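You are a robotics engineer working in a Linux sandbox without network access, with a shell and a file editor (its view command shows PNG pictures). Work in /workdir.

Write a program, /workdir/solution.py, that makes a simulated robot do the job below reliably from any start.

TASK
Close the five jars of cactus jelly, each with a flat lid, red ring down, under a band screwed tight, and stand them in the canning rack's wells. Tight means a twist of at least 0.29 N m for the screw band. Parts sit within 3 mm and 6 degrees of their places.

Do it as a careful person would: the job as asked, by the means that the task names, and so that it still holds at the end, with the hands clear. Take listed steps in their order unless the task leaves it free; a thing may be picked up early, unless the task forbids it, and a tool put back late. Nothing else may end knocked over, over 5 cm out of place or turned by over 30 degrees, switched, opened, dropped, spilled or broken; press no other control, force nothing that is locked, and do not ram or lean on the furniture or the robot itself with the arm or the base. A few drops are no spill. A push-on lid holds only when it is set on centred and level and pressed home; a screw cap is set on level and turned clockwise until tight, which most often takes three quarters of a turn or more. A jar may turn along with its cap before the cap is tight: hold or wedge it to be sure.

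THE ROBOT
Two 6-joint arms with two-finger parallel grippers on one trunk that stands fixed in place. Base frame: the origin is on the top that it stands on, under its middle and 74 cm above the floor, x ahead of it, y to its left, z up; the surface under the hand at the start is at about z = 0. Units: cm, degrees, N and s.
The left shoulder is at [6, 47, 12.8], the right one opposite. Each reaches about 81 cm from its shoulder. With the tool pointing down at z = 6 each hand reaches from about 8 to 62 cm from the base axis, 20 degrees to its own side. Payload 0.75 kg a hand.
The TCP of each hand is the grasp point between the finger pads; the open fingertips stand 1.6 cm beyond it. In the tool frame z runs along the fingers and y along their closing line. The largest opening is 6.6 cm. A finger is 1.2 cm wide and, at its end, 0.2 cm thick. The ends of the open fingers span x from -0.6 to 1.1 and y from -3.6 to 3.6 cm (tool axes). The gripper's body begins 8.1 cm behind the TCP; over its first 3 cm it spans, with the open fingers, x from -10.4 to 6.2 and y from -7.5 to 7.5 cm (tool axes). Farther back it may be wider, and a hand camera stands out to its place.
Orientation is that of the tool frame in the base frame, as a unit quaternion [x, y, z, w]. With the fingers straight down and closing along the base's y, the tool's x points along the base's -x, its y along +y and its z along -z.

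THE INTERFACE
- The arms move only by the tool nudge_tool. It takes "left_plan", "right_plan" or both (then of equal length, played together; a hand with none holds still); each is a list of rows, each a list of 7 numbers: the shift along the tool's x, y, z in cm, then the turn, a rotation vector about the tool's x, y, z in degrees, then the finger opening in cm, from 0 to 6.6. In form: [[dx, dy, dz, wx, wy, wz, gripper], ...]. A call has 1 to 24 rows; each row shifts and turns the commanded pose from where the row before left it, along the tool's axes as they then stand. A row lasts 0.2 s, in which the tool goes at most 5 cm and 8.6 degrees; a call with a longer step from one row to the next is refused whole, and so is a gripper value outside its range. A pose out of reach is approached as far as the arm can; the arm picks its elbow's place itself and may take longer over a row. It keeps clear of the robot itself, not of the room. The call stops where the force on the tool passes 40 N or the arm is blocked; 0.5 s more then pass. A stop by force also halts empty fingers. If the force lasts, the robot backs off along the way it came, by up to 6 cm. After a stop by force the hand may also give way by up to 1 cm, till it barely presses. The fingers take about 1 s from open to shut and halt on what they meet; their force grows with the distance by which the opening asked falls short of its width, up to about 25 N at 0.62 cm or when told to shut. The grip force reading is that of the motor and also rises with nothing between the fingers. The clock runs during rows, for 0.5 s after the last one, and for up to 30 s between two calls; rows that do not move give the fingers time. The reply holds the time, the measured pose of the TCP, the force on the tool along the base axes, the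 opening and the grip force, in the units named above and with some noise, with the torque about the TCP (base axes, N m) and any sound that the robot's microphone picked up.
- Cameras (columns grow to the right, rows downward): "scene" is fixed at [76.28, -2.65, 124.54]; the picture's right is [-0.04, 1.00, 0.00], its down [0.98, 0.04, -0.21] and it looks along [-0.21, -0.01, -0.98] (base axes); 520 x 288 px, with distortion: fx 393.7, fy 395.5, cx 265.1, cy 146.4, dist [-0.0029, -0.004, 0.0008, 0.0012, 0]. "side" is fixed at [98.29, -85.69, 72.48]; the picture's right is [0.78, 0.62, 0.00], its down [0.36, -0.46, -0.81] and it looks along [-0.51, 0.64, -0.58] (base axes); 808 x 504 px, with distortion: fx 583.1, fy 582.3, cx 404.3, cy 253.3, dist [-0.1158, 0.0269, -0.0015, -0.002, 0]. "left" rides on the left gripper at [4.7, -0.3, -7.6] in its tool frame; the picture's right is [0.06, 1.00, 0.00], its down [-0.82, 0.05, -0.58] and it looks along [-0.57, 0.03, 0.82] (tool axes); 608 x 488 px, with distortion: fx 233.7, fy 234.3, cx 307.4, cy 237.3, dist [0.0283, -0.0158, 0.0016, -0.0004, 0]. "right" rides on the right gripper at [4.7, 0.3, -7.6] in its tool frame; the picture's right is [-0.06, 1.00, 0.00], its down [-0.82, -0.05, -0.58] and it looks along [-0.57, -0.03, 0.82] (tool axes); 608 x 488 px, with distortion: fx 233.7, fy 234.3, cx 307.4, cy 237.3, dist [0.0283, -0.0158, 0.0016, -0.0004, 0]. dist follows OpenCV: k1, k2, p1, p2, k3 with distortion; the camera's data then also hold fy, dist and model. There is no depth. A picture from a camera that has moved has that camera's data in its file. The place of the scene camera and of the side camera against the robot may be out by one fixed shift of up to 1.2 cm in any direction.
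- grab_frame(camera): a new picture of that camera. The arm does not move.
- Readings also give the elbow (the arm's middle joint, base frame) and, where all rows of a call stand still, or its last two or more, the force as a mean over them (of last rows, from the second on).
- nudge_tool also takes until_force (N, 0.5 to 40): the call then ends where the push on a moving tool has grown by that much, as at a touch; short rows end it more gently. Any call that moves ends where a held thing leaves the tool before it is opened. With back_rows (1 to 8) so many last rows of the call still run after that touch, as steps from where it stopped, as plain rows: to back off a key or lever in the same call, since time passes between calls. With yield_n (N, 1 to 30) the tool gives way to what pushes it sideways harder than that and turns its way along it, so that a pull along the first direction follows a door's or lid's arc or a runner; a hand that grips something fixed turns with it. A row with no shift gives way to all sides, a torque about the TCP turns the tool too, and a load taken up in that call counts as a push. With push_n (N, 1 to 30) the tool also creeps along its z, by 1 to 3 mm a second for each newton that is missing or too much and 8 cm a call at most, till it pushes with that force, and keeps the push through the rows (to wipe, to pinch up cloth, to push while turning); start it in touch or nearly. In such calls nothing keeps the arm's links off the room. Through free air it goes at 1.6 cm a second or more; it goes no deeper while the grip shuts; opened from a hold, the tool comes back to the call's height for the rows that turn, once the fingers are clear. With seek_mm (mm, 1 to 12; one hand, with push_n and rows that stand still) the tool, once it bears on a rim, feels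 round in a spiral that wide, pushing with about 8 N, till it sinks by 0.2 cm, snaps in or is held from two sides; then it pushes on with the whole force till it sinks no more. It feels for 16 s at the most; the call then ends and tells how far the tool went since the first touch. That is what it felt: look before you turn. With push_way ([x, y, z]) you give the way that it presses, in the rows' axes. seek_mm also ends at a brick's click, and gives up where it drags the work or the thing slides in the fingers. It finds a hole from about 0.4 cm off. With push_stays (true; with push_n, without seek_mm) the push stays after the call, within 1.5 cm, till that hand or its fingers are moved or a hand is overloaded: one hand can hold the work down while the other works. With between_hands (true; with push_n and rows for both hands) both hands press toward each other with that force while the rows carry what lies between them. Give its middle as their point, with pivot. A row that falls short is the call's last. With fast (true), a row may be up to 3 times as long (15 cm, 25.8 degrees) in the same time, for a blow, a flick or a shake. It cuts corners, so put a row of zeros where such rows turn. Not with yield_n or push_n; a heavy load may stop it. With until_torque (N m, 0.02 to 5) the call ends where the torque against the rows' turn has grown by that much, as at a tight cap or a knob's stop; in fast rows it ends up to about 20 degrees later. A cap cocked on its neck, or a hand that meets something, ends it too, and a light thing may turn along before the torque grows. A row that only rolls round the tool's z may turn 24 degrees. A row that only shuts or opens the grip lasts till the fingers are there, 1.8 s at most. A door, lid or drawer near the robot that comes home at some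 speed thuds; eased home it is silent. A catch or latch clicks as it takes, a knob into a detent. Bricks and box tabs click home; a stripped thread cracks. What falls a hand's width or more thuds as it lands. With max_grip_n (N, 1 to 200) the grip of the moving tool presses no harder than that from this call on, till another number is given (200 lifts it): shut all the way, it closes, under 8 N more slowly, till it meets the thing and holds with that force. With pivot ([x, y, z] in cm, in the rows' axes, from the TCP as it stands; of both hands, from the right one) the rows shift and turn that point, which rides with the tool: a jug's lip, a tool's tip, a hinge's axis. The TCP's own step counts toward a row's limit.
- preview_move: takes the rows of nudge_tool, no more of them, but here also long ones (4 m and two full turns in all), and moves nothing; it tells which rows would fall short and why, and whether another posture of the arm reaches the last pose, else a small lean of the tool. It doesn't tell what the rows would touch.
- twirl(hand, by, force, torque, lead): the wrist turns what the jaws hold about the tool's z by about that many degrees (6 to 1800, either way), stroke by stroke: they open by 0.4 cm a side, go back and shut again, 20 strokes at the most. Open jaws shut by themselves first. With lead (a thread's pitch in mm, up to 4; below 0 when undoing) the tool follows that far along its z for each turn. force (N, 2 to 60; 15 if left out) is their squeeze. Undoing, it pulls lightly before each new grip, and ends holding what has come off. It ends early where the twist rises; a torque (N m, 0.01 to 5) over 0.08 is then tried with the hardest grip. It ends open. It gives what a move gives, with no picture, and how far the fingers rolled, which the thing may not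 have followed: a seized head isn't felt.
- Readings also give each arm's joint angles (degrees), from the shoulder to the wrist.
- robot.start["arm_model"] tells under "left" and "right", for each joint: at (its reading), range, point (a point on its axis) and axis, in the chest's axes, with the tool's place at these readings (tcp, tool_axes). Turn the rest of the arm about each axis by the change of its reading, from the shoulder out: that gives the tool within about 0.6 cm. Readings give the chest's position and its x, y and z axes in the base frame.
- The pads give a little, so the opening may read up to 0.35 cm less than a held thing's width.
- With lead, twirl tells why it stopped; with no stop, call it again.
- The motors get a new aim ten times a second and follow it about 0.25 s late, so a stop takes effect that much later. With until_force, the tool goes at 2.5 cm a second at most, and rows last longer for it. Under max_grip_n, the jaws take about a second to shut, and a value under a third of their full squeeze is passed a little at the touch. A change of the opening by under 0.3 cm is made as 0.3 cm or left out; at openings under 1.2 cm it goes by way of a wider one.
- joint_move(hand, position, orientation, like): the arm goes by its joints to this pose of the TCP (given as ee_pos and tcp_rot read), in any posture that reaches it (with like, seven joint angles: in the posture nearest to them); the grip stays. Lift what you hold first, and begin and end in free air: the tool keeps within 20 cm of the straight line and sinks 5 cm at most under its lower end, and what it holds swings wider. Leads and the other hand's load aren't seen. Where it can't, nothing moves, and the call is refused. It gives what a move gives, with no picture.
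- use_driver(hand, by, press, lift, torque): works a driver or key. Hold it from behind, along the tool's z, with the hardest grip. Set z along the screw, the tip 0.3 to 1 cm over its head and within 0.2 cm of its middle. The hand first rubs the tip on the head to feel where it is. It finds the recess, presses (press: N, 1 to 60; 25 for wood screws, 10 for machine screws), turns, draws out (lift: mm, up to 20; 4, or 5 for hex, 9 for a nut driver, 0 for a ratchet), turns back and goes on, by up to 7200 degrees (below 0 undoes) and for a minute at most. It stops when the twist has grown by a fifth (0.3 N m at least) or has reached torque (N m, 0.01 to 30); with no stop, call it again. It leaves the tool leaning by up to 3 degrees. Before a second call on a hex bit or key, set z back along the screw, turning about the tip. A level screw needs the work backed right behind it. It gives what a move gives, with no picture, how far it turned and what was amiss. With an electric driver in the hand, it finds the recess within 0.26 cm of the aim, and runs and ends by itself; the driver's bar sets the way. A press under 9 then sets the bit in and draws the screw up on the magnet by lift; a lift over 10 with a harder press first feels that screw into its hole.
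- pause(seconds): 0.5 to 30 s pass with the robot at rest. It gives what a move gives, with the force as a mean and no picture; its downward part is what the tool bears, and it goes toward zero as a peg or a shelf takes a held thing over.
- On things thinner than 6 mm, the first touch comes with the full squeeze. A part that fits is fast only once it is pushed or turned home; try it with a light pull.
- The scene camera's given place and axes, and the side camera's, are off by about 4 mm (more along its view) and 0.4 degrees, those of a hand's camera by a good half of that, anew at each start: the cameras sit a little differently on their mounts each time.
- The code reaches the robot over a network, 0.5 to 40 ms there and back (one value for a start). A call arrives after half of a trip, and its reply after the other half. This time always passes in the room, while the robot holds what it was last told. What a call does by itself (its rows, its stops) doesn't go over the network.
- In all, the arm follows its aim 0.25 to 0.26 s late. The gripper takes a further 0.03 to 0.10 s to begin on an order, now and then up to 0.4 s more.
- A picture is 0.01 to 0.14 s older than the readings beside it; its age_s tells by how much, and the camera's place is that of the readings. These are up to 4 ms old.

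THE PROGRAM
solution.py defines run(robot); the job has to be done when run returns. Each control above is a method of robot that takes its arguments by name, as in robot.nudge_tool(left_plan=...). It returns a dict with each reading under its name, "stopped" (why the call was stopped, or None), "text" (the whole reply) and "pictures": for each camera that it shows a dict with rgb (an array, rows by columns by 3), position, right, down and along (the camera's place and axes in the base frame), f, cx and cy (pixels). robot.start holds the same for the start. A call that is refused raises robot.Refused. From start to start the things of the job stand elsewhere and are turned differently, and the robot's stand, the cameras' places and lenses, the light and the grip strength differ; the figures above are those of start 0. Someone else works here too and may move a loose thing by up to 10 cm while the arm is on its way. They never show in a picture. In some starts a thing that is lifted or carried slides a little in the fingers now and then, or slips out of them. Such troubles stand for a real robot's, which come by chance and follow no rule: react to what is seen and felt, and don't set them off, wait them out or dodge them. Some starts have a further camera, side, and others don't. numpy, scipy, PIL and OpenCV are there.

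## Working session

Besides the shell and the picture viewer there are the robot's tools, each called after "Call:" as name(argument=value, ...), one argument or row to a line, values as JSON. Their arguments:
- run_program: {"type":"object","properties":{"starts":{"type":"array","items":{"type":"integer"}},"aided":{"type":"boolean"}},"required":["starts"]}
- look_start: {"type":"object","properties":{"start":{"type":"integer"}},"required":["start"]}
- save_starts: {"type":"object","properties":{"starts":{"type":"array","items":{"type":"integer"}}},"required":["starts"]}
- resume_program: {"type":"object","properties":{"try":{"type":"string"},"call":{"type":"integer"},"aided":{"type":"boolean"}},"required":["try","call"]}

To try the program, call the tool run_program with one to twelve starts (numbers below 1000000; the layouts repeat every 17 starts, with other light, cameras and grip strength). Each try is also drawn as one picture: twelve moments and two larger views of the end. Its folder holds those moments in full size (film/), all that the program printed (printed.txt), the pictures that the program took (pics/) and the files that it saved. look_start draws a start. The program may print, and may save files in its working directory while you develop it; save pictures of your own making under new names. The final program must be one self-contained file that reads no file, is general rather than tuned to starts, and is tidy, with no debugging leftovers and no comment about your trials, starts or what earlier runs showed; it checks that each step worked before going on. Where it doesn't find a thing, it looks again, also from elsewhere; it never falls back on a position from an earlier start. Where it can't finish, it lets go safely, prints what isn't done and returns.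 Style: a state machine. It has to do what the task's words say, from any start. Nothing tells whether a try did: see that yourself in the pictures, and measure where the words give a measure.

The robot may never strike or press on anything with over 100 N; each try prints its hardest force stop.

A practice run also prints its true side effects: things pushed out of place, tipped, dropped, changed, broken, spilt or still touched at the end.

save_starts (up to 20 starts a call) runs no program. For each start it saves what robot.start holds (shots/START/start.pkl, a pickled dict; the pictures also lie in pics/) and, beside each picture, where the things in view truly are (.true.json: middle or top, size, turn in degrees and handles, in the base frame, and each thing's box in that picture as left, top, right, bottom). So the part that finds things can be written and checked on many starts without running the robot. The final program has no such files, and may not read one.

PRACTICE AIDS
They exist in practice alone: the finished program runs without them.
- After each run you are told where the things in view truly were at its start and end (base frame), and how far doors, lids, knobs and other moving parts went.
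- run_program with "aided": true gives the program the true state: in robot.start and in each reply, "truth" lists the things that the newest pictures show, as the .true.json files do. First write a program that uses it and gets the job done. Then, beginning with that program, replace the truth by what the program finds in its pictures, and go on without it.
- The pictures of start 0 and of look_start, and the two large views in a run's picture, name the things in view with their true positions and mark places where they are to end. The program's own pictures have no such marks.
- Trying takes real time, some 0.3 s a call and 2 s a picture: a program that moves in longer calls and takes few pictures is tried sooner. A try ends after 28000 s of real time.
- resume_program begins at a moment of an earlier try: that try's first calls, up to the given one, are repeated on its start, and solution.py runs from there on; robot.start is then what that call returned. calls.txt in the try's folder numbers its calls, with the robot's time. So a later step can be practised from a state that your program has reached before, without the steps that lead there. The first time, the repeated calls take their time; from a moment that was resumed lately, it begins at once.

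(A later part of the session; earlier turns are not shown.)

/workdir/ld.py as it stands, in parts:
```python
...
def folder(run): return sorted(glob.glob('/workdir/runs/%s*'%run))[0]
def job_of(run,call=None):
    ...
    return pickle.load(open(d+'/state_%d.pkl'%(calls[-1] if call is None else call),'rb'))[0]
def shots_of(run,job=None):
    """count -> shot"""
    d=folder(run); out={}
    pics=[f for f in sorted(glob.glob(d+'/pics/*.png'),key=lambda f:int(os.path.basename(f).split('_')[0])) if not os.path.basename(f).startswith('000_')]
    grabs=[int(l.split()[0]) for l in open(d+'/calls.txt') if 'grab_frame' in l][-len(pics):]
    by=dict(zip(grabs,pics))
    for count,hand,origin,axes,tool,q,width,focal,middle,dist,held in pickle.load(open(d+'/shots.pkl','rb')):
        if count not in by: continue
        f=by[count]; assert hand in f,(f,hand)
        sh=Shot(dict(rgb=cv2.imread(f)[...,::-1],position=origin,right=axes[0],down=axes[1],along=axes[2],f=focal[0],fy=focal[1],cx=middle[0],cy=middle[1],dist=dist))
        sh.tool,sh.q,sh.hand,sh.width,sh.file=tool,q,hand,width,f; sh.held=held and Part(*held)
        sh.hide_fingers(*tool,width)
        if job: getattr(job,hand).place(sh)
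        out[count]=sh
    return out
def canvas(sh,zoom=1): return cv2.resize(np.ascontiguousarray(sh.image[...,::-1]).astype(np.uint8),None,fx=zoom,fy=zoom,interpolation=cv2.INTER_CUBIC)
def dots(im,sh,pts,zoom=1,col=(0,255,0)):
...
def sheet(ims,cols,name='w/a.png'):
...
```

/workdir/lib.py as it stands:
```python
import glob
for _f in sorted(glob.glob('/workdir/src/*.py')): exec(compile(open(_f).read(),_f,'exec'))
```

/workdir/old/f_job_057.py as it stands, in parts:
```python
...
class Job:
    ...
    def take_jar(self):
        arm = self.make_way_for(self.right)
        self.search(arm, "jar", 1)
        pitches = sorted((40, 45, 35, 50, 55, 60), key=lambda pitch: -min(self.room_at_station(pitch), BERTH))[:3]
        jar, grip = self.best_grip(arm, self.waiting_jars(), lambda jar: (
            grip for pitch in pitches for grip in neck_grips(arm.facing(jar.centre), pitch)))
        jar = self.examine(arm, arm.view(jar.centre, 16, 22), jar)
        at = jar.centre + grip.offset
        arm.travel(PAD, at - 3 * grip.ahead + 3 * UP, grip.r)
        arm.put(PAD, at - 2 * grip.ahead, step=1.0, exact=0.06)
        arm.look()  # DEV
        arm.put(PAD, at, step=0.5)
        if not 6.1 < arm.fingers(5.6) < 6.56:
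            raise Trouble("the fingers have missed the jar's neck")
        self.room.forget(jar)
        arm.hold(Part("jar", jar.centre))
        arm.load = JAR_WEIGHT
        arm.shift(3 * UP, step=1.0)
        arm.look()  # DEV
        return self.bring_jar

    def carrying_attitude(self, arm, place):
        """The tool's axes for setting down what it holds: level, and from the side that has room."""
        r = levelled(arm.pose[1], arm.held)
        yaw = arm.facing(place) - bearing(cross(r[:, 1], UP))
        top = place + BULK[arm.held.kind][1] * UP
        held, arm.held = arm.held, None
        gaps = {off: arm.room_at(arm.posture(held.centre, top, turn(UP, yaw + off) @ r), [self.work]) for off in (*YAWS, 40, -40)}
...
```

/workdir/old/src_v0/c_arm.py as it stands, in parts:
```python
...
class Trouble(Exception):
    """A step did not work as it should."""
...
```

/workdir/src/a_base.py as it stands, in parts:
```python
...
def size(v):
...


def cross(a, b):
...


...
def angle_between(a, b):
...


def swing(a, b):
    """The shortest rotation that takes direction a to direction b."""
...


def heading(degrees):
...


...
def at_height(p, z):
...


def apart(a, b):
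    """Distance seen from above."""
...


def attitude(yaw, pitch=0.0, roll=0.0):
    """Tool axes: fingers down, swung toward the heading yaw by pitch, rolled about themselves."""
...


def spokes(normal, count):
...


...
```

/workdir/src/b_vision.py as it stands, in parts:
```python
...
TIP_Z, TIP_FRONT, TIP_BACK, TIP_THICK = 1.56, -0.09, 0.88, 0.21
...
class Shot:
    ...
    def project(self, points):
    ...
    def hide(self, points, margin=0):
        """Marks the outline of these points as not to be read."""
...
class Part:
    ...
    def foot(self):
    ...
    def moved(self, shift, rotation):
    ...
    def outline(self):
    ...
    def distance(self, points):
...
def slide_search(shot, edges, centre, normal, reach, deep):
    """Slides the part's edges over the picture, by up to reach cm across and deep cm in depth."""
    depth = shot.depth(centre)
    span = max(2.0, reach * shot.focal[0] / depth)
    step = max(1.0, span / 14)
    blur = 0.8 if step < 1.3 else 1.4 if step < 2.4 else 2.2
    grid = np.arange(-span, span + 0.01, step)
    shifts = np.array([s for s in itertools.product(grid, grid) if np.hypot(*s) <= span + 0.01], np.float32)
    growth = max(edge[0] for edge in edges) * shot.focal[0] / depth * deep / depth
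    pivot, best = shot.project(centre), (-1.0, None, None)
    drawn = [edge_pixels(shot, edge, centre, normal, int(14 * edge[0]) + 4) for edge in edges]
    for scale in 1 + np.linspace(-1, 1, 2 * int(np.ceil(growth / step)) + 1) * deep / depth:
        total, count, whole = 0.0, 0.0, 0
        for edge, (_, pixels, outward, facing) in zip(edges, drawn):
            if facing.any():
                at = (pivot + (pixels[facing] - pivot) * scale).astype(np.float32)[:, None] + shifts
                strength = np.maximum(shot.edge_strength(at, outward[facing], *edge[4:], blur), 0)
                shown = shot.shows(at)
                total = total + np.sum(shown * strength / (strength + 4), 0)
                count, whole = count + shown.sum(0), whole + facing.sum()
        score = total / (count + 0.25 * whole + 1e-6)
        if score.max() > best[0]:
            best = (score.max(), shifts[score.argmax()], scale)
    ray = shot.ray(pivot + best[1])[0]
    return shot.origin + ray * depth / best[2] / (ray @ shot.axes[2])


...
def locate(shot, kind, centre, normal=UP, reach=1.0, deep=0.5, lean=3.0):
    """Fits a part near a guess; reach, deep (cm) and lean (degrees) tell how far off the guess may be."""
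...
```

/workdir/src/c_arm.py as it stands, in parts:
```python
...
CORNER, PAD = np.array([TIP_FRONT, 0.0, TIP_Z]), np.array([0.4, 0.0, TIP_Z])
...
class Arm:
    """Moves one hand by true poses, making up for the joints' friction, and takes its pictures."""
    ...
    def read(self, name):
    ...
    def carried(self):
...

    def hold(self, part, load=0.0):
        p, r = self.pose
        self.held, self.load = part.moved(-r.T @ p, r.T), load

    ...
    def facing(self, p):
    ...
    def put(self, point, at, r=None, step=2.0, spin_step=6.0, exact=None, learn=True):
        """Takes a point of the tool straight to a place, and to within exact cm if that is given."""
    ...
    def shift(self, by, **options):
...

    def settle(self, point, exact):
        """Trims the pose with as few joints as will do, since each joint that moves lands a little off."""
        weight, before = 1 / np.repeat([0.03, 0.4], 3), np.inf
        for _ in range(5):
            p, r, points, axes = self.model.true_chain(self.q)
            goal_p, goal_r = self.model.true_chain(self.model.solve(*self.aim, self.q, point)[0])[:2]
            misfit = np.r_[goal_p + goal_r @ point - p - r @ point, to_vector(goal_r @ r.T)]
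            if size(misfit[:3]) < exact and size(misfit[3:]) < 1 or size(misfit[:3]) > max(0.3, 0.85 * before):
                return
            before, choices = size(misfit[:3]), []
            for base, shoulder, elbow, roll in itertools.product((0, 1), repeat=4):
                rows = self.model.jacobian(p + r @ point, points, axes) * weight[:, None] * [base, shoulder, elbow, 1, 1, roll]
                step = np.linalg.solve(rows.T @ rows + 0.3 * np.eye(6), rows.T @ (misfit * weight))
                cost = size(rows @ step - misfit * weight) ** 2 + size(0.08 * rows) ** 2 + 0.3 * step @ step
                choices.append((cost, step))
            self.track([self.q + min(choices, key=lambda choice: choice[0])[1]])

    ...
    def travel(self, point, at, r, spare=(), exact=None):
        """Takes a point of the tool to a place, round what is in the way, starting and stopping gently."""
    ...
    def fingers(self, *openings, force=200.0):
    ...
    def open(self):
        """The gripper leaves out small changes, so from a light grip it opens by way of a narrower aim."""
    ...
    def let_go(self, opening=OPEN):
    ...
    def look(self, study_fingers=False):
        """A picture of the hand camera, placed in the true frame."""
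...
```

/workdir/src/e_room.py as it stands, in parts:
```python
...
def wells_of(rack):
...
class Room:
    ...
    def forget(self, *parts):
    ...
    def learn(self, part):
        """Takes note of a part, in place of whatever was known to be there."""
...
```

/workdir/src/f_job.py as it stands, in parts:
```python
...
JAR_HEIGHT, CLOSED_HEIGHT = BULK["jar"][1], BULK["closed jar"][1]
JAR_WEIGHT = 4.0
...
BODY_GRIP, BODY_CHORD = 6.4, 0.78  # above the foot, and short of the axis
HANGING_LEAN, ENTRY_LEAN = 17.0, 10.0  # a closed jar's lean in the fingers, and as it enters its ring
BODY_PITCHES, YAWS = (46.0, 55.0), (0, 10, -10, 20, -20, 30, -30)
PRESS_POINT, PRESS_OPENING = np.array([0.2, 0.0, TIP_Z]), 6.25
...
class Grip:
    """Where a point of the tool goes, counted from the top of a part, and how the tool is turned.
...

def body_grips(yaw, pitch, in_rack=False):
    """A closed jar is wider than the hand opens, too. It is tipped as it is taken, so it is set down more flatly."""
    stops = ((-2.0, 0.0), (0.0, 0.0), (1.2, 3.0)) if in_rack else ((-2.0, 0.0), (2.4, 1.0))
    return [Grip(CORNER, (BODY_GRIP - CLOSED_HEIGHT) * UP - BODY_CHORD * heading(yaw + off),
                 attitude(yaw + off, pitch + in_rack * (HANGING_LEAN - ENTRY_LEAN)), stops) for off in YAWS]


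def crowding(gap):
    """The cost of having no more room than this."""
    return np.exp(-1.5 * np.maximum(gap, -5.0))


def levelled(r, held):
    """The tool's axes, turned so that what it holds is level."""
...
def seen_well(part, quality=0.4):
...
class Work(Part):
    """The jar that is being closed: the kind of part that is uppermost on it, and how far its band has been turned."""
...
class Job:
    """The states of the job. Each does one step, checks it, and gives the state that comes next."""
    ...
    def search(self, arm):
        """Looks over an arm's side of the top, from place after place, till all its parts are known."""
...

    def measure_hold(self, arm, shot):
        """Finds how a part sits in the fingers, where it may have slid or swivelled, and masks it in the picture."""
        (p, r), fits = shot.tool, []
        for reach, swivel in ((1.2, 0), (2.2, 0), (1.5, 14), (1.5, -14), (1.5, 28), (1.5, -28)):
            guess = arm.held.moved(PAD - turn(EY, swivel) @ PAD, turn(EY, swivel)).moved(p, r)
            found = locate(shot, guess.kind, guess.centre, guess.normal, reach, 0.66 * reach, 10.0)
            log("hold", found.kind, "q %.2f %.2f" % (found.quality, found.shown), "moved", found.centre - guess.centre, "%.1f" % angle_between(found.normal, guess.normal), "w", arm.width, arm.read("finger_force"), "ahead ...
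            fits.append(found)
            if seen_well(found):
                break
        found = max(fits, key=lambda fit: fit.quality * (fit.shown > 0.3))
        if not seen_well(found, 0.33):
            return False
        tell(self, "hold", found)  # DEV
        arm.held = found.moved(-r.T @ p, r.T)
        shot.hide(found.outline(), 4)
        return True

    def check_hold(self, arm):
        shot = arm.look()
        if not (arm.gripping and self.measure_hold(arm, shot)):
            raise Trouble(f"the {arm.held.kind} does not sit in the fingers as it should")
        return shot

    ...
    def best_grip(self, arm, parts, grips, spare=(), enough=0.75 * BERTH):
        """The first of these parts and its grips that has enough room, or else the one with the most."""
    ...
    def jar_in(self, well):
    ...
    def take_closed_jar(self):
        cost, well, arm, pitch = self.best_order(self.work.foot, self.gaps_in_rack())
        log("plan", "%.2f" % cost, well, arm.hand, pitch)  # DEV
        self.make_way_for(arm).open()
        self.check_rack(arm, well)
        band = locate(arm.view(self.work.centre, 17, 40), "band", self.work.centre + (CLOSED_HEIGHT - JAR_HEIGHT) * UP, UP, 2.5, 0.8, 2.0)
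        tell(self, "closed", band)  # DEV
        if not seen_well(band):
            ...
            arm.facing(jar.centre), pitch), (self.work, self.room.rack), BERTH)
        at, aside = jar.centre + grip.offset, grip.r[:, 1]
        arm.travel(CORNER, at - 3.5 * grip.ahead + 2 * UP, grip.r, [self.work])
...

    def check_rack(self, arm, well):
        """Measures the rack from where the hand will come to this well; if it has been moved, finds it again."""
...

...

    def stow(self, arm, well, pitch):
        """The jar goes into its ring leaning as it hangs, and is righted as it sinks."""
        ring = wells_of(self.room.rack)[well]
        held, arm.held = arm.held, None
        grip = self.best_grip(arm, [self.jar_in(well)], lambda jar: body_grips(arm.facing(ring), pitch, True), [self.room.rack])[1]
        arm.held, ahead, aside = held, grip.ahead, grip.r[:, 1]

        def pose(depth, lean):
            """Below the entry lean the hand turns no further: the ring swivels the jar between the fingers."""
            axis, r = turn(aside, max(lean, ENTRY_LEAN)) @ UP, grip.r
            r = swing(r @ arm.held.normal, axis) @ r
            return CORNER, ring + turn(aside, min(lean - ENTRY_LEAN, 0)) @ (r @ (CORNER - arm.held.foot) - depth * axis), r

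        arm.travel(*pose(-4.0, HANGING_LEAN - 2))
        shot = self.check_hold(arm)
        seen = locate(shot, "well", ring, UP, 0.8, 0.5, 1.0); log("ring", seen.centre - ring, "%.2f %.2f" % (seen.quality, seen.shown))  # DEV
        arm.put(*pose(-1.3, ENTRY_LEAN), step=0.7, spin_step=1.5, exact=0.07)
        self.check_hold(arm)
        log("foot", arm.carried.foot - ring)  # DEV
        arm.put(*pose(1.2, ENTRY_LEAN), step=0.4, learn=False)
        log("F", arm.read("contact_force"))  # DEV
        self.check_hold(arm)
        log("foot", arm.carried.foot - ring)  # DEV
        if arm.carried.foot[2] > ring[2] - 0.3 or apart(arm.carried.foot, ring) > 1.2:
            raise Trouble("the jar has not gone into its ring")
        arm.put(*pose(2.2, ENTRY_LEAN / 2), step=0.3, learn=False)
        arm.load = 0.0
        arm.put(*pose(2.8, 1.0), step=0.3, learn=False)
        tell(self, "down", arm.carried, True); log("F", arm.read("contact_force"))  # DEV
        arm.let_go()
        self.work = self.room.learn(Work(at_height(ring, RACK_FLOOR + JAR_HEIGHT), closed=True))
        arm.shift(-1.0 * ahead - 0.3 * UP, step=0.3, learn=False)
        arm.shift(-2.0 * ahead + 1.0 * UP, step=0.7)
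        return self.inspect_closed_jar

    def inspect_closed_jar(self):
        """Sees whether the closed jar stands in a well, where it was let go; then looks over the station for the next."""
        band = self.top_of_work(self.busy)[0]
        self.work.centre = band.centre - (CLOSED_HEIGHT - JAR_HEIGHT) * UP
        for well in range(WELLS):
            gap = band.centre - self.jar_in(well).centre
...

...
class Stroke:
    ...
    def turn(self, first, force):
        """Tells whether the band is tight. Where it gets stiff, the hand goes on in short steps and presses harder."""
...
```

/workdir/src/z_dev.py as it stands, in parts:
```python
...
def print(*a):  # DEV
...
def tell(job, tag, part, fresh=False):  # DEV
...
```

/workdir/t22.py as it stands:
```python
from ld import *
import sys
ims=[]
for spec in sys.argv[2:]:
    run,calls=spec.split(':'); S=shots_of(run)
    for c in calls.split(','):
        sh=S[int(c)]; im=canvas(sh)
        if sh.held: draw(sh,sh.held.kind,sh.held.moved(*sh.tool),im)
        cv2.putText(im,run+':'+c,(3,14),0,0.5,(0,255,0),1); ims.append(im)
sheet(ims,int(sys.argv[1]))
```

```bash
cd /workdir && cp -r src old/src_062 && python - <<'EOF'
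import re
p='src/f_job.py'; s=open(p).read()
def rep(a,b,n=1):
    global s
    assert s.count(a)>=1,a
    s=s.replace(a,b,n)
def between(a,b,new):
    global s
    i=s.index(a); j=s.index(b,i); s=s[:i]+new+s[j:]
rep("HANGING_LEAN, ENTRY_LEAN = 17.0, 10.0  # a closed jar's lean in the fingers, and as it enters its ring\n","ENTRY_LEAN = 8.0  # a jar's lean as it enters its ring\n")
rep("BODY_PITCHES, YAWS = (46.0, 55.0)","BODY_PITCHES, YAWS = (44.0, 52.0, 60.0)")
between("def body_grips","def crowding",'''def body_grips(yaw, pitch, in_rack=False):
    """A closed jar is wider than the hand opens, too."""
    stops = ((-2.5, 0.0), (0.0, -1.2), (0.2, 4.5)) if in_rack else ((-3.5, 2.0), (0.0, -1.0), (0.6, 2.0))
    return [Grip(CORNER, (BODY_GRIP - CLOSED_HEIGHT) * UP - BODY_CHORD * heading(yaw + off), attitude(yaw + off, pitch), stops)
            for off in YAWS]


''')
between("    def measure_hold","    def check_hold",'''    def measure_hold(self, arm, shot):
        """Finds how a part sits in the fingers, where it may have slid or swivelled, and masks it in the picture."""
        (p, r), fits = shot.tool, []
        for reach, swivel in ((0.6, 0), (1.4, 0), (2.2, 0), (1.2, 14), (1.2, -14), (1.2, 28), (1.2, -28)):
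            guess = arm.held.moved(PAD - turn(EY, swivel) @ PAD, turn(EY, swivel)).moved(p, r)
            found = locate(shot, guess.kind, guess.centre, guess.normal, reach, 0.66 * reach, 6.0).moved(-r.T @ p, r.T)
            log("hold", found.kind, "q %.2f %.2f" % (found.quality, found.shown), "moved", r @ (found.centre - arm.held.centre), "%.1f" % angle_between(found.normal, arm.held.normal), "w", arm.width, arm.read("finger_force"), "ahead/up", ((r @ (found.centre - CORNER)) @ np.array([cross(r[:, 1], UP), UP]).T), arm.touches(found))  # DEV
            if found.shown > 0.3 and arm.touches(found):
                fits.append((found.quality - 0.05 * min(size(found.centre - arm.held.centre), 2.0), found))
                if fits[-1][0] > 0.4:
                    break
        score, found = max(fits, key=lambda fit: fit[0], default=(0.0, None))
        if score < 0.29:
            return False
        arm.held = found
        tell(self, "hold", found.moved(p, r))  # DEV
        shot.hide(found.moved(p, r).outline(), 4)
        return True

''')
between("        at, aside = jar.centre + grip.offset, grip.r[:, 1]","    def check_rack",'''        at = jar.centre + grip.offset
        arm.travel(CORNER, at - 3.5 * grip.ahead + 2 * UP, grip.r, [self.work])
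        arm.put(CORNER, at - 1.5 * grip.ahead, step=1.0, exact=0.08)
        seen = locate(arm.look(), "closed jar", jar.centre, UP, 0.8, 0.5, 2.0)
        log("side", seen.centre - jar.centre, seen.normal, seen.quality, seen.shown)  # DEV
        if not seen_well(seen, 0.3):
            raise Trouble("the closed jar is not where it was")
        arm.put(CORNER, at + 0.6 * grip.ahead + 0.2 * UP, step=0.3)
        arm.bear_down([(at + 0.6 * grip.ahead - sink * UP, force) for sink, force in ((0.1, 4), (0.4, 8), (0.7, 11), (1.0, 13))])
        if arm.fingers(5.7) < 6.3:
            log("w", arm.width)  # DEV
            raise Trouble("the fingers have missed the closed jar")
        self.room.forget(self.work)
        self.work = None
        arm.hold(jar.moved(arm.pose[0] + arm.pose[1] @ CORNER - at_height(at + 0.2 * grip.ahead, (arm.pose[0] + arm.pose[1] @ CORNER)[2]), np.eye(3)), JAR_WEIGHT)
        arm.shift(1.2 * UP, step=0.4)
        self.check_hold(arm)
        return partial(self.stow, arm, well, pitch)

''')
between("    def stow(self","    def inspect_closed_jar",'''    def stow(self, arm, well, pitch):
        """The jar goes into its ring lower edge first, and is righted as it sinks."""
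        ring = wells_of(self.room.rack)[well]
        held, arm.held = arm.held, None
        grip = self.best_grip(arm, [self.jar_in(well)], lambda jar: body_grips(arm.facing(ring), pitch, True), [self.room.rack])[1]
        arm.held, aside = held, grip.r[:, 1]

        def pose(depth, share=1.0, off=0.0):
            """Where the jar hangs at too much of a slant for the hand to make up, the ring swivels it between the fingers."""
            slant = np.degrees(np.arcsin(grip.r @ arm.held.normal @ grip.ahead))
            lean = share * (max(ENTRY_LEAN, slant - 10) if slant > 3 else -ENTRY_LEAN)
            r = swing(grip.r @ arm.held.normal, turn(aside, max(lean, slant - 10)) @ UP) @ grip.r
            corner = levelled(grip.r, arm.held) @ (CORNER - arm.held.foot) - depth * UP + off * np.sign(lean) * grip.ahead
            return CORNER, ring + turn(aside, lean) @ corner, r

        arm.travel(*pose(-2.2))
        self.check_hold(arm)
        arm.put(*pose(-1.0, off=-0.3), step=0.6, spin_step=1.5, exact=0.07)
        self.check_hold(arm)
        log("foot", arm.carried.foot - ring)  # DEV
        arm.put(*pose(-0.1, off=-0.3), step=0.3, learn=False)
        arm.put(*pose(0.4, off=0.1), step=0.2, learn=False)
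        arm.put(*pose(1.6, off=0.05), step=0.4, learn=False)
        log("F", arm.read("contact_force"))  # DEV
        self.check_hold(arm)
        log("foot", arm.carried.foot - ring)  # DEV
        if arm.carried.foot[2] > ring[2] - 0.7 or apart(arm.carried.foot, ring) > 1.2:
            raise Trouble("the jar has not gone into its ring")
        arm.put(*pose(2.5, 0.0), step=0.3, spin_step=2.0, learn=False)
        arm.load = 0.0
        arm.put(*pose(2.9, 0.0), step=0.2, learn=False)
        tell(self, "down", arm.carried, True); log("F", arm.read("contact_force"))  # DEV
        self.leave_jar(arm, at_height(ring, RACK_FLOOR))
        return self.inspect_closed_jar

    def leave_jar(self, arm, spot):
        """The opened fingers still clamp a closed jar; they slide down and back off it."""
        (p, r), back = arm.pose, cross(UP, arm.pose[1][:, 1])
        arm.let_go()
        self.work = self.room.learn(Work(spot + JAR_HEIGHT * UP, closed=True))
        at = p + r @ CORNER
        arm.bear_down([(at + (0.25 + 0.1 * k) * back - 0.25 * k * UP, 3.5 * k) for k in range(1, 6)], slide=0.5)
        arm.shift(1.0 * back, step=0.3, learn=False)
        arm.shift(2.0 * back + 1.5 * UP, step=0.7)

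''')
open(p,'w').write(s)

p='src/c_arm.py'; s=open(p).read()
rep('''    def hold(self, part, load=0.0):''','''    def touches(self, part):
        """Whether both fingertips bear on a part that is given in the tool frame."""
        tip = box((TIP_FRONT, TIP_BACK), (self.width / 2,) * 2, (0.5, TIP_Z), 0.5)
        return all(-1.3 < part.distance(tip * [1, side, 1]).min() < 0.35 for side in (1, -1))

    def hold(self, part, load=0.0):''')
rep('''    def settle(self, point, exact):''','''    def bear_down(self, stages, slide=np.inf):
        """Pushes the fingers' corners toward one place after another, each with its force, till they have slid this far."""
        bias, top = self.bias, (self.pose[0] + self.pose[1] @ CORNER)[2]
        try:
            for at, force in stages:
                self.load = -force
                self.put(CORNER, at, step=0.15)
                log("   bear", force, "corner", self.pose[0] + self.pose[1] @ CORNER - at, "F", self.read("contact_force"), "w", self.width)  # DEV
                if top - (self.pose[0] + self.pose[1] @ CORNER)[2] > slide or self.read("contact_force")[2] > 19:
                    break
        finally:
            self.load = 0.0
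        self.bias, self.aim = bias, (self.pose[0] + self.pose[1] @ CORNER - self.aim[1] @ CORNER, self.aim[1])

    def settle(self, point, exact):''')
open(p,'w').write(s)

p='src/b_vision.py'; s=open(p).read()
rep("        total, count, whole = 0.0, 0.0, 0\n","        total, count, whole = np.zeros(len(shifts)), 0.0, 0\n")
open(p,'w').write(s)
EOF
cat > t30.py <<'EOF'
from ld import *
import lib,sys
# offline check of measure_hold on the held shots of a run
class A: pass
for run in sys.argv[1:]:
    S=shots_of(run); job=job_of(run); job.link.truth=None
    for c,sh in S.items():
        if not sh.held: continue
        arm=A(); arm.held=sh.held; arm.width=sh.width; arm.read=lambda n:0; arm.touches=lambda p:Arm.touches(arm,p)
        L=[]; lib.log=lambda *a:L.append(a)
        ok=Job.measure_hold(job,arm,sh)
        d=size(arm.held.centre-sh.held.centre)
        if not ok or d>0.7 or len(L)>3: print(run,c,sh.held.kind,ok,'n',len(L),'moved %.2f %.0f'%(d,angle_between(arm.held.normal,sh.held.normal)),'q %.2f'%arm.held.quality,'w',sh.width,[ (l[2][2:6],round(size(l[4]),1),bool(l[-1])) for l in L if l[2][0]=='q' and l[1]==sh.held.kind][:7])
EOF
python t30.py 062_start1 062_start2 062_start3 062_start5 062_start6 062_start8 2>&1 | cut -c1-230
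```

```text
Still running in the background as job /tmp/bash_jobs.1000/f77f5998b19d (pid 9561).
```

```bash
cat /tmp/bash_jobs.1000/f77f5998b19d/stdout /tmp/bash_jobs.1000/f77f5998b19d/stderr | head -70; nproc; uptime
```

```text
/workdir/src/b_vision.py:264: RuntimeWarning: invalid value encountered in scalar divide
  return found[:, :3], found[:, 3:5], found[:, 5], found[:, 6], len(found) / whole
2
 14:14:34 up 14:01,  0 users,  load average: 2.03, 2.39, 1.35
```

```bash
cd /workdir && ps aux --sort=-%cpu | head -5 | cut -c1-150; cat > t31.py <<'EOF'
from ld import *
import lib,time
t=time.time(); S=shots_of('062_start3'); print(len(S),time.time()-t,[(c,s.held.kind) for c,s in S.items() if s.held])
EOF
timeout 100 python t31.py; free -m
```

```text
USER       PID %CPU %MEM    VSZ   RSS TTY      STAT START   TIME COMMAND
root        51  1.0  0.0      0     0 ?        S    00:12   8:52 [kswapd0]
root         1  0.2  0.3  65904 13724 ?        S<Ll 00:12   2:04 /process_api --firecracker-init --addr 0.0.0.0:2024 --max-ws-buffer-size 32768 --bloc
root      9284  0.0  0.0      0     0 ?        I    13:27   0:01 [kworker/0:2-virtio_vsock]
77 0.7653741836547852 [(59, 'band'), (63, 'band'), (77, 'lid'), (91, 'jar'), (96, 'jar'), (107, 'lid'), (109, 'lid'), (111, 'lid'), (114, 'lid'), (116, 'lid'), (118, 'lid'), (121, 'lid'), (123, 'lid'), (125, 'lid'), (127, 'lid'), (130, 'lid'), (132, 'lid'), (134, 'lid'), (136, 'lid'), (140, 'lid')]
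               total        used        free      shared  buff/cache   available
Mem:            3984         385        3499          13         320        3598
Swap:              0           0           0
```

```bash
cd /workdir && python - <<'EOF'
s=open('ld.py').read()
s=s.replace("def shots_of(run,job=None):","def shots_of(run,job=None,want=None):").replace("        if count not in by: continue\n","        if count not in by or want and not want(count,held): continue\n")
open('ld.py','w').write(s)
s=open('t30.py').read()
s=s.replace("S=shots_of(run);","S=shots_of(run,None,lambda c,h:h);").replace("        d=size(arm.held","        sh.slope_cache={}; d=size(arm.held")
open('t30.py','w').write(s)
s=open('t22.py').read()
s=s.replace("S=shots_of(run)","S=shots_of(run,None,lambda c,h:str(c) in calls.split(','))")
open('t22.py','w').write(s)
s=open('src/b_vision.py').read()
s=s.replace("len(found) / whole","len(found) / max(whole, 1)")
open('src/b_vision.py','w').write(s)
EOF
time OMP_NUM_THREADS=1 timeout 500 python -u t30.py 062_start1 062_start2 062_start3 062_start5 062_start6 062_start8 2>&1 | cut -c1-200
```

```text
062_start1 391 jar False n 7 moved 0.00 0 q 0.00 w 6.52 [('0.27', 1.5, True), ('0.43', 3.0, False), ('0.34', 2.4, True), ('0.52', 1.0, False), ('0.20', 1.6, False), ('0.21', 1.5, False), ('0.21', 2.0,
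062_start1 579 lid False n 7 moved 0.00 0 q 0.00 w 6.4 [('0.28', 0.4, True), ('0.22', 0.9, False), ('0.23', 0.9, False), ('0.31', 0.7, True), ('0.20', 1.0, True), ('0.21', 1.9, False), ('0.20', 0.6, T
062_start1 1642 jar True n 8 moved 0.38 1 q 0.37 w 6.5 [('0.37', 0.4, True), ('0.36', 0.4, True), ('0.34', 0.5, True), ('0.35', 1.0, True), ('0.20', 0.2, True), ('0.20', 1.4, False), ('0.22', 1.5, Tru
062_start1 1646 jar True n 8 moved 0.48 2 q 0.38 w 6.5 [('0.38', 0.5, True), ('0.36', 0.3, True), ('0.36', 0.3, True), ('0.32', 0.7, True), ('0.22', 1.8, True), ('0.22', 1.1, True), ('0.19', 1.9, True
062_start1 1654 jar True n 3 moved 1.91 2 q 0.54 w 6.5 [('0.50', 1.1, False), ('0.54', 1.9, True)]
062_start1 1660 jar True n 8 moved 0.82 2 q 0.39 w 6.5 [('0.39', 0.8, True), ('0.40', 1.1, False), ('0.41', 2.4, False), ('0.20', 1.4, False), ('0.17', 1.6, False), ('0.18', 2.6, False), ('0.16', 2.3,
062_start2 228 closed jar True n 8 moved 0.52 4 q 0.39 w 6.46 [('0.39', 0.5, True), ('0.31', 1.1, True), ('0.34', 1.0, True), ('0.32', 1.3, True), ('0.27', 1.1, False), ('0.25', 1.9, True), ('0.19', 2
062_start2 431 closed jar True n 4 moved 0.28 2 q 0.42 w 6.54 [('0.41', 0.3, True), ('0.40', 0.3, True), ('0.42', 0.3, True)]
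062_start2 437 closed jar True n 8 moved 0.23 3 q 0.40 w 6.54 [('0.40', 0.2, True), ('0.40', 0.2, True), ('0.40', 0.2, True), ('0.31', 1.1, True), ('0.19', 0.8, True), ('0.29', 3.1, False), ('0.27', 2
062_start2 521 jar True n 8 moved 1.14 3 q 0.43 w 6.31 [('0.43', 1.1, True), ('0.39', 1.6, False), ('0.38', 1.4, False), ('0.33', 1.4, False), ('0.24', 0.4, True), ('0.34', 1.5, False), ('0.22', 0.9, 
062_start2 721 closed jar True n 6 moved 1.13 20 q 0.56 w 6.5 [('0.19', 0.8, True), ('0.19', 0.8, True), ('0.18', 1.3, False), ('0.19', 1.6, True), ('0.56', 1.1, True)]
062_start2 723 closed jar True n 8 moved 1.28 14 q 0.43 w 6.5 [('0.29', 0.3, True), ('0.23', 0.5, True), ('0.25', 0.5, True), ('0.17', 1.8, True), ('0.43', 1.3, True), ('0.15', 2.5, True), ('0.27', 3.
062_start2 727 closed jar True n 8 moved 0.43 1 q 0.32 w 6.5 [('0.32', 0.4, True), ('0.31', 0.3, True), ('0.30', 0.5, True), ('0.35', 1.7, True), ('0.29', 1.6, True), ('0.20', 2.6, False), ('0.00', 3.
062_start3 91 jar True n 8 moved 0.48 1 q 0.38 w 6.51 [('0.38', 0.6, True), ('0.38', 0.5, True), ('0.38', 4.2, False), ('0.37', 0.9, True), ('0.19', 1.1, False), ('0.20', 0.8, False), ('0.17', 1.4, Tr
062_start3 96 jar True n 8 moved 1.38 2 q 0.38 w 6.51 [('0.44', 0.8, False), ('0.38', 1.4, True), ('0.45', 3.9, False), ('0.22', 2.2, True), ('0.22', 1.4, False), ('0.20', 0.6, False), ('0.16', 1.5, T
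062_start5 240 closed jar True n 8 moved 0.12 1 q 0.40 w 6.52 [('0.40', 0.1, True), ('0.40', 0.1, True), ('0.40', 0.2, True), ('0.32', 1.2, True), ('0.38', 0.8, True), ('0.19', 2.7, True), ('0.24', 1.
062_start5 242 closed jar True n 8 moved 0.37 0 q 0.38 w 6.52 [('0.32', 0.3, True), ('0.38', 0.4, True), ('0.33', 0.3, True), ('0.27', 1.2, True), ('0.31', 0.7, True), ('0.20', 2.1, True), ('0.20', 1.
062_start5 246 closed jar True n 3 moved 0.71 1 q 0.46 w 6.5 [('0.38', 0.4, True), ('0.46', 0.7, True)]
062_start5 278 closed jar True n 8 moved 0.33 1 q 0.40 w 6.5 [('0.37', 0.4, True), ('0.38', 0.8, True), ('0.40', 0.3, True), ('0.31', 1.1, True), ('0.31', 1.3, False), ('0.28', 2.4, False), ('0.17', 2
062_start5 280 closed jar True n 8 moved 0.08 0 q 0.40 w 6.5 [('0.40', 0.1, True), ('0.39', 0.2, True), ('0.39', 0.1, True), ('0.34', 1.0, True), ('0.32', 0.7, True), ('0.19', 1.7, True), ('0.22', 2.1
062_start5 285 closed jar True n 8 moved 0.45 5 q 0.40 w 6.5 [('0.40', 0.5, True), ('0.38', 0.6, True), ('0.37', 0.6, True), ('0.40', 0.7, True), ('0.22', 1.1, False), ('0.27', 2.1, True), ('0.25', 3.
062_start5 919 closed jar True n 8 moved 0.30 6 q 0.41 w 6.52 [('0.41', 0.3, True), ('0.39', 0.7, True), ('0.35', 0.9, True), ('0.31', 1.2, True), ('0.33', 0.4, True), ('0.20', 2.1, True), ('0.21', 1.
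062_start6 305 jar True n 2 moved 0.86 2 q 0.66 w 6.52 [('0.66', 0.9, True)]
062_start6 469 closed jar True n 6 moved 0.56 12 q 0.46 w 6.55 [('0.21', 0.7, True), ('0.32', 1.3, True), ('0.34', 1.3, True), ('0.21', 0.8, True), ('0.46', 0.6, True)]
062_start6 472 closed jar True n 8 moved 0.14 2 q 0.39 w 6.55 [('0.38', 0.1, True), ('0.38', 0.1, True), ('0.39', 0.1, True), ('0.42', 1.0, True), ('0.29', 1.5, True), ('0.28', 2.2, False), ('0.18', 3
062_start6 519 closed jar True n 8 moved 0.44 4 q 0.37 w 6.52 [('0.37', 0.4, True), ('0.28', 1.0, True), ('0.36', 1.1, True), ('0.23', 1.2, True), ('0.30', 0.7, True), ('0.22', 2.0, True), ('0.23', 1.
062_start6 523 closed jar True n 2 moved 0.83 2 q 0.53 w 6.52 [('0.53', 0.8, True)]
062_start6 560 jar True n 3 moved 1.24 3 q 0.55 w 6.52 [('0.36', 0.7, True), ('0.55', 1.2, True)]
062_start6 747 jar True n 2 moved 1.01 2 q 0.47 w 6.48 [('0.47', 1.0, True)]
062_start6 947 closed jar False n 7 moved 0.00 0 q 0.00 w 6.52 [('0.41', 0.2, False), ('0.39', 0.2, False), ('0.43', 0.2, False), ('0.34', 1.4, False), ('0.38', 1.3, False), ('0.23', 3.1, False), ('0.
062_start6 950 closed jar False n 7 moved 0.00 0 q 0.00 w 6.52 [('0.45', 0.1, False), ('0.45', 0.1, False), ('0.44', 0.1, False), ('0.31', 1.3, False), ('0.35', 1.4, False), ('0.25', 2.8, False), ('0.
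062_start8 172 band True n 8 moved 0.93 32 q 0.44 w 0.85 [('0.27', 0.6, False), ('0.23', 1.0, False), ('0.17', 3.8, False), ('0.29', 0.9, True), ('0.21', 1.0, False), ('0.44', 0.9, True), ('0.25', 0.8
062_start8 399 closed jar True n 3 moved 0.89 3 q 0.47 w 6.53 [('0.43', 0.9, True), ('0.47', 0.9, True)]
062_start8 432 jar True n 2 moved 0.85 1 q 0.66 w 6.49 [('0.66', 0.8, True)]
062_start8 974 closed jar True n 8 moved 0.75 4 q 0.35 w 6.53 [('0.28', 0.5, True), ('0.26', 0.5, True), ('0.35', 0.8, True), ('0.25', 1.0, True), ('0.27', 0.4, True), ('0.16', 2.1, True), ('0.19', 1.
062_start8 1393 lid True n 2 moved 0.77 0 q 0.79 w 6.43 [('0.79', 0.8, True)]
062_start8 2018 lid True n 2 moved 0.71 0 q 0.72 w 6.46 [('0.72', 0.7, True)]
real	0m22.449s
user	0m21.917s
sys	0m0.487s
```

```bash
cd /workdir && python t22.py 3 062_start3:91,96 062_start1:1654 062_start6:305,947 062_start5:278
```

```text
(no output)
```

View /workdir/w/a.png

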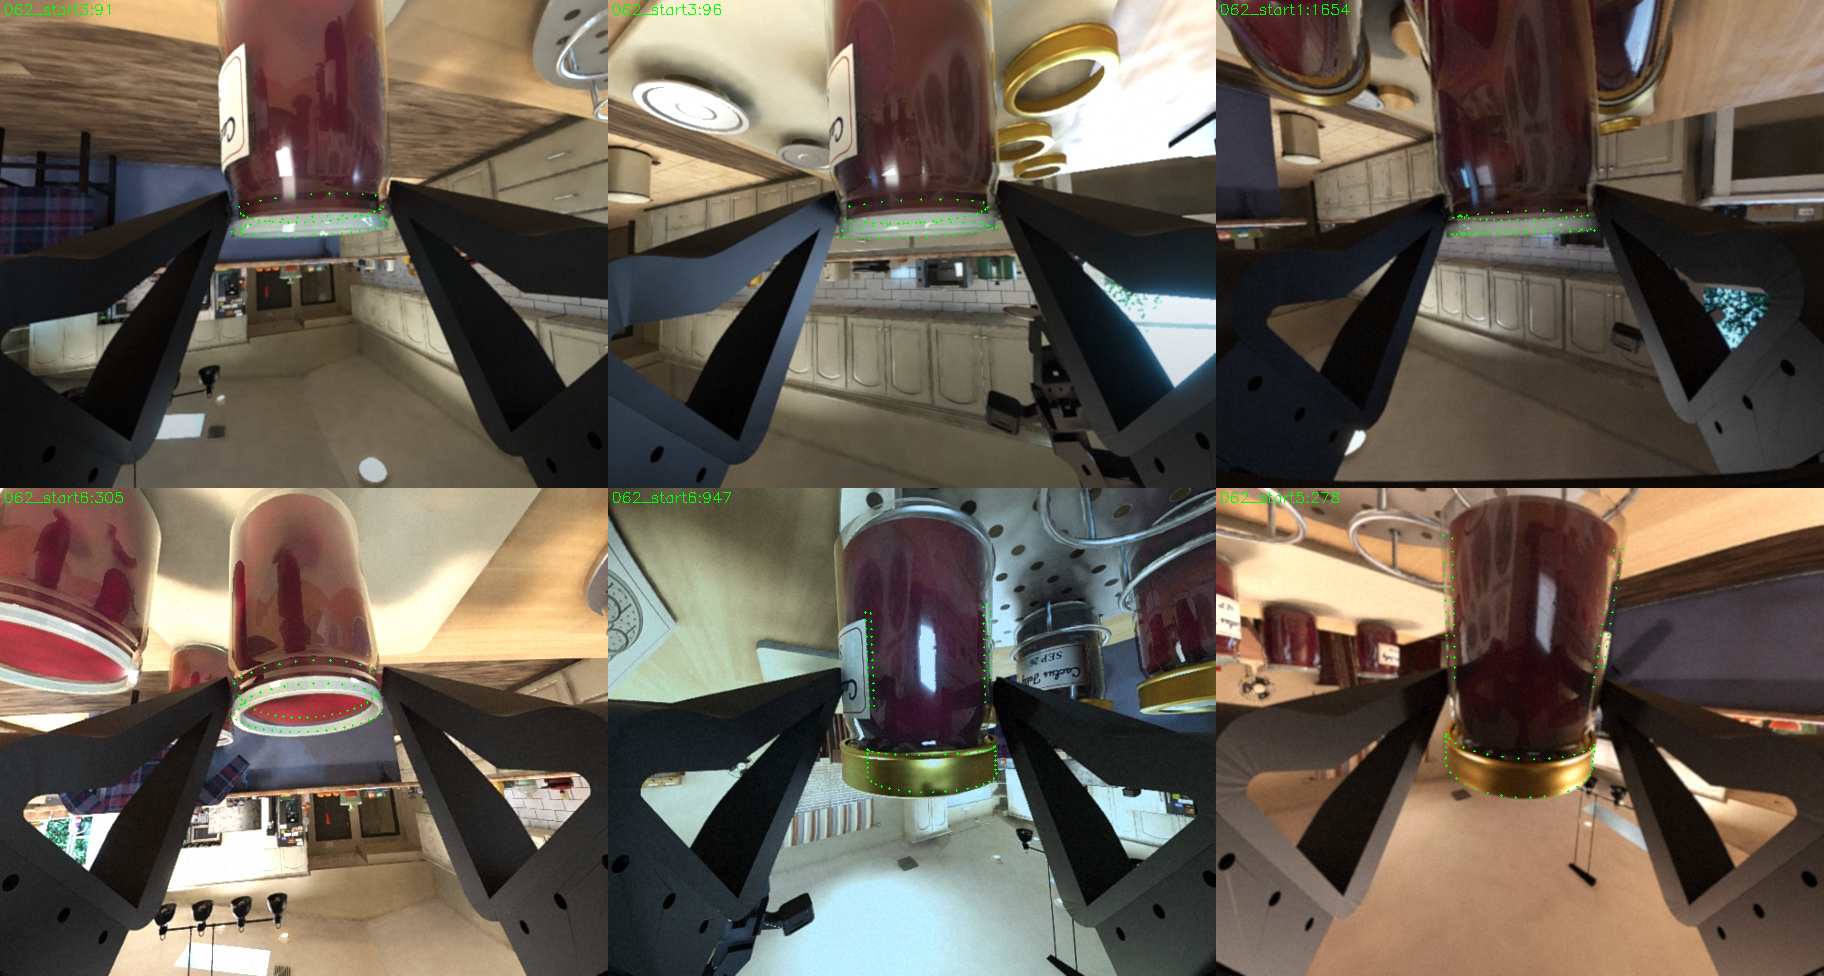

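```bash
cd /workdir && grep -hE "^[0-9]+ (plan|side|closed)" runs/062_start6/log.txt runs/062_start8/log.txt runs/062_start5/log.txt | cut -c1-150 | head -24; cat > t32.py <<'EOF'
from ld import *
import re
ims=[]
for run,n in (('062_start6',0),('062_start6',3),('062_start8',0),('062_start5',0)):
    L=open(folder(run)+'/log.txt').read().split('\n')
    cl=[l for l in L if re.match(r'\d+ closed band',l)][n]; sd=[l for l in L if re.match(r'\d+ side',l)][n]
    c=np.array(re.search(r'\[(.*?)\]',cl).group(1).split(),float); k=int(sd.split()[0])
    sh=shots_of(run,None,lambda cc,h:cc==k)[k]
    f=locate(sh,'closed jar',c,UP,0.8,0.5,2.0); c=f.centre
    Z=3; im=canvas(sh,Z)
    for r,h,col in ((3.39,0.0,(0,255,0)),(3.1,0.6,(255,255,0)),(3.39,7.0,(0,255,255))):
        dots(im,sh,c+(h-10.02)*UP+r*spokes(UP,36),Z,col)
    u=int(sh.project(c)[0]*Z); ims.append(im[:1000,u-330:u+330])
sheet(ims,4)
EOF
python t32.py
```

```text
255 plan 0.08 0 right 55.0
260 closed band [38.57 12.45 11.02] lean 1.8 q 0.71 1.00 | true [38.4, 12.9, 10.2] d [ 0.16 -0.47 -0.01] tilt 0
264 side [-0.04  0.23 -0.18] [-0.01  0.01  1.  ] 0.5549738219895288 1.0
456 plan 0.02 1 left 46.0
460 closed band [38.39 11.44 11.1 ] lean 1.0 q 0.74 1.00 | true [38.3, 12.0, 10.2] d [ 0.08 -0.55  0.07] tilt 0
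464 side [ 0.18 -0.34 -0.16] [ 0.01 -0.02  1.  ] 0.5434782608695652 0.968421052631579
480 plan 0.04 1 left 46.0
484 closed band [36.35 12.97 11.1 ] lean 1.0 q 0.71 1.00 | true [36.3, 13.5, 10.2] d [ 0.04 -0.53  0.07] tilt 0
488 side [ 0.04 -0.12 -0.11] [0. 0. 1.] 0.5846994535519126 0.9631578947368421
504 plan 0.06 1 left 46.0
508 closed band [36.07 13.35 11.1 ] lean 1.2 q 0.75 1.00 | true [36.0, 13.9, 10.2] d [ 0.05 -0.54  0.07] tilt 0
514 side [ 0.05 -0.24 -0.21] [ 0.01 -0.02  1.  ] 0.46842105263157896 1.0
696 plan 0.03 4 right 55.0
701 closed band [38.57 12.05 11.01] lean 1.8 q 0.81 1.00 | true [38.4, 12.5, 10.2] d [ 0.16 -0.48 -0.02] tilt 0
707 side [ 0.4  -0.07 -0.22] [-0.01  0.01  1.  ] 0.6263157894736842 1.0
923 plan 0.01 3 left 46.0
927 closed band [39.22 12.19 11.12] lean 1.3 q 0.68 1.00 | true [39.2, 12.8, 10.2] d [ 0.   -0.6   0.09] tilt 0
932 side [ 0.14 -0.27 -0.06] [ 0.01 -0.    1.  ] 0.44148936170212766 0.9894736842105263
980 plan 0.00 3 left 46.0
984 closed band [35.44 14.82 11.13] lean 1.2 q 0.67 1.00 | true [35.3, 15.3, 10.2] d [ 0.12 -0.47  0.1 ] tilt 0
989 side [-0.03 -0.35 -0.11] [ 0.01 -0.01  1.  ] 0.5392670157068062 1.0
1294 plan 0.00 3 left 46.0
1298 closed band [38.09 12.32 11.13] lean 1.4 q 0.64 1.00 | true [38.1, 12.9, 10.2] d [-0.02 -0.58  0.1 ] tilt 0
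1302 side [ 0.1  -0.26 -0.13] [ 0.01 -0.01  1.  ] 0.521505376344086 0.9789473684210527
```

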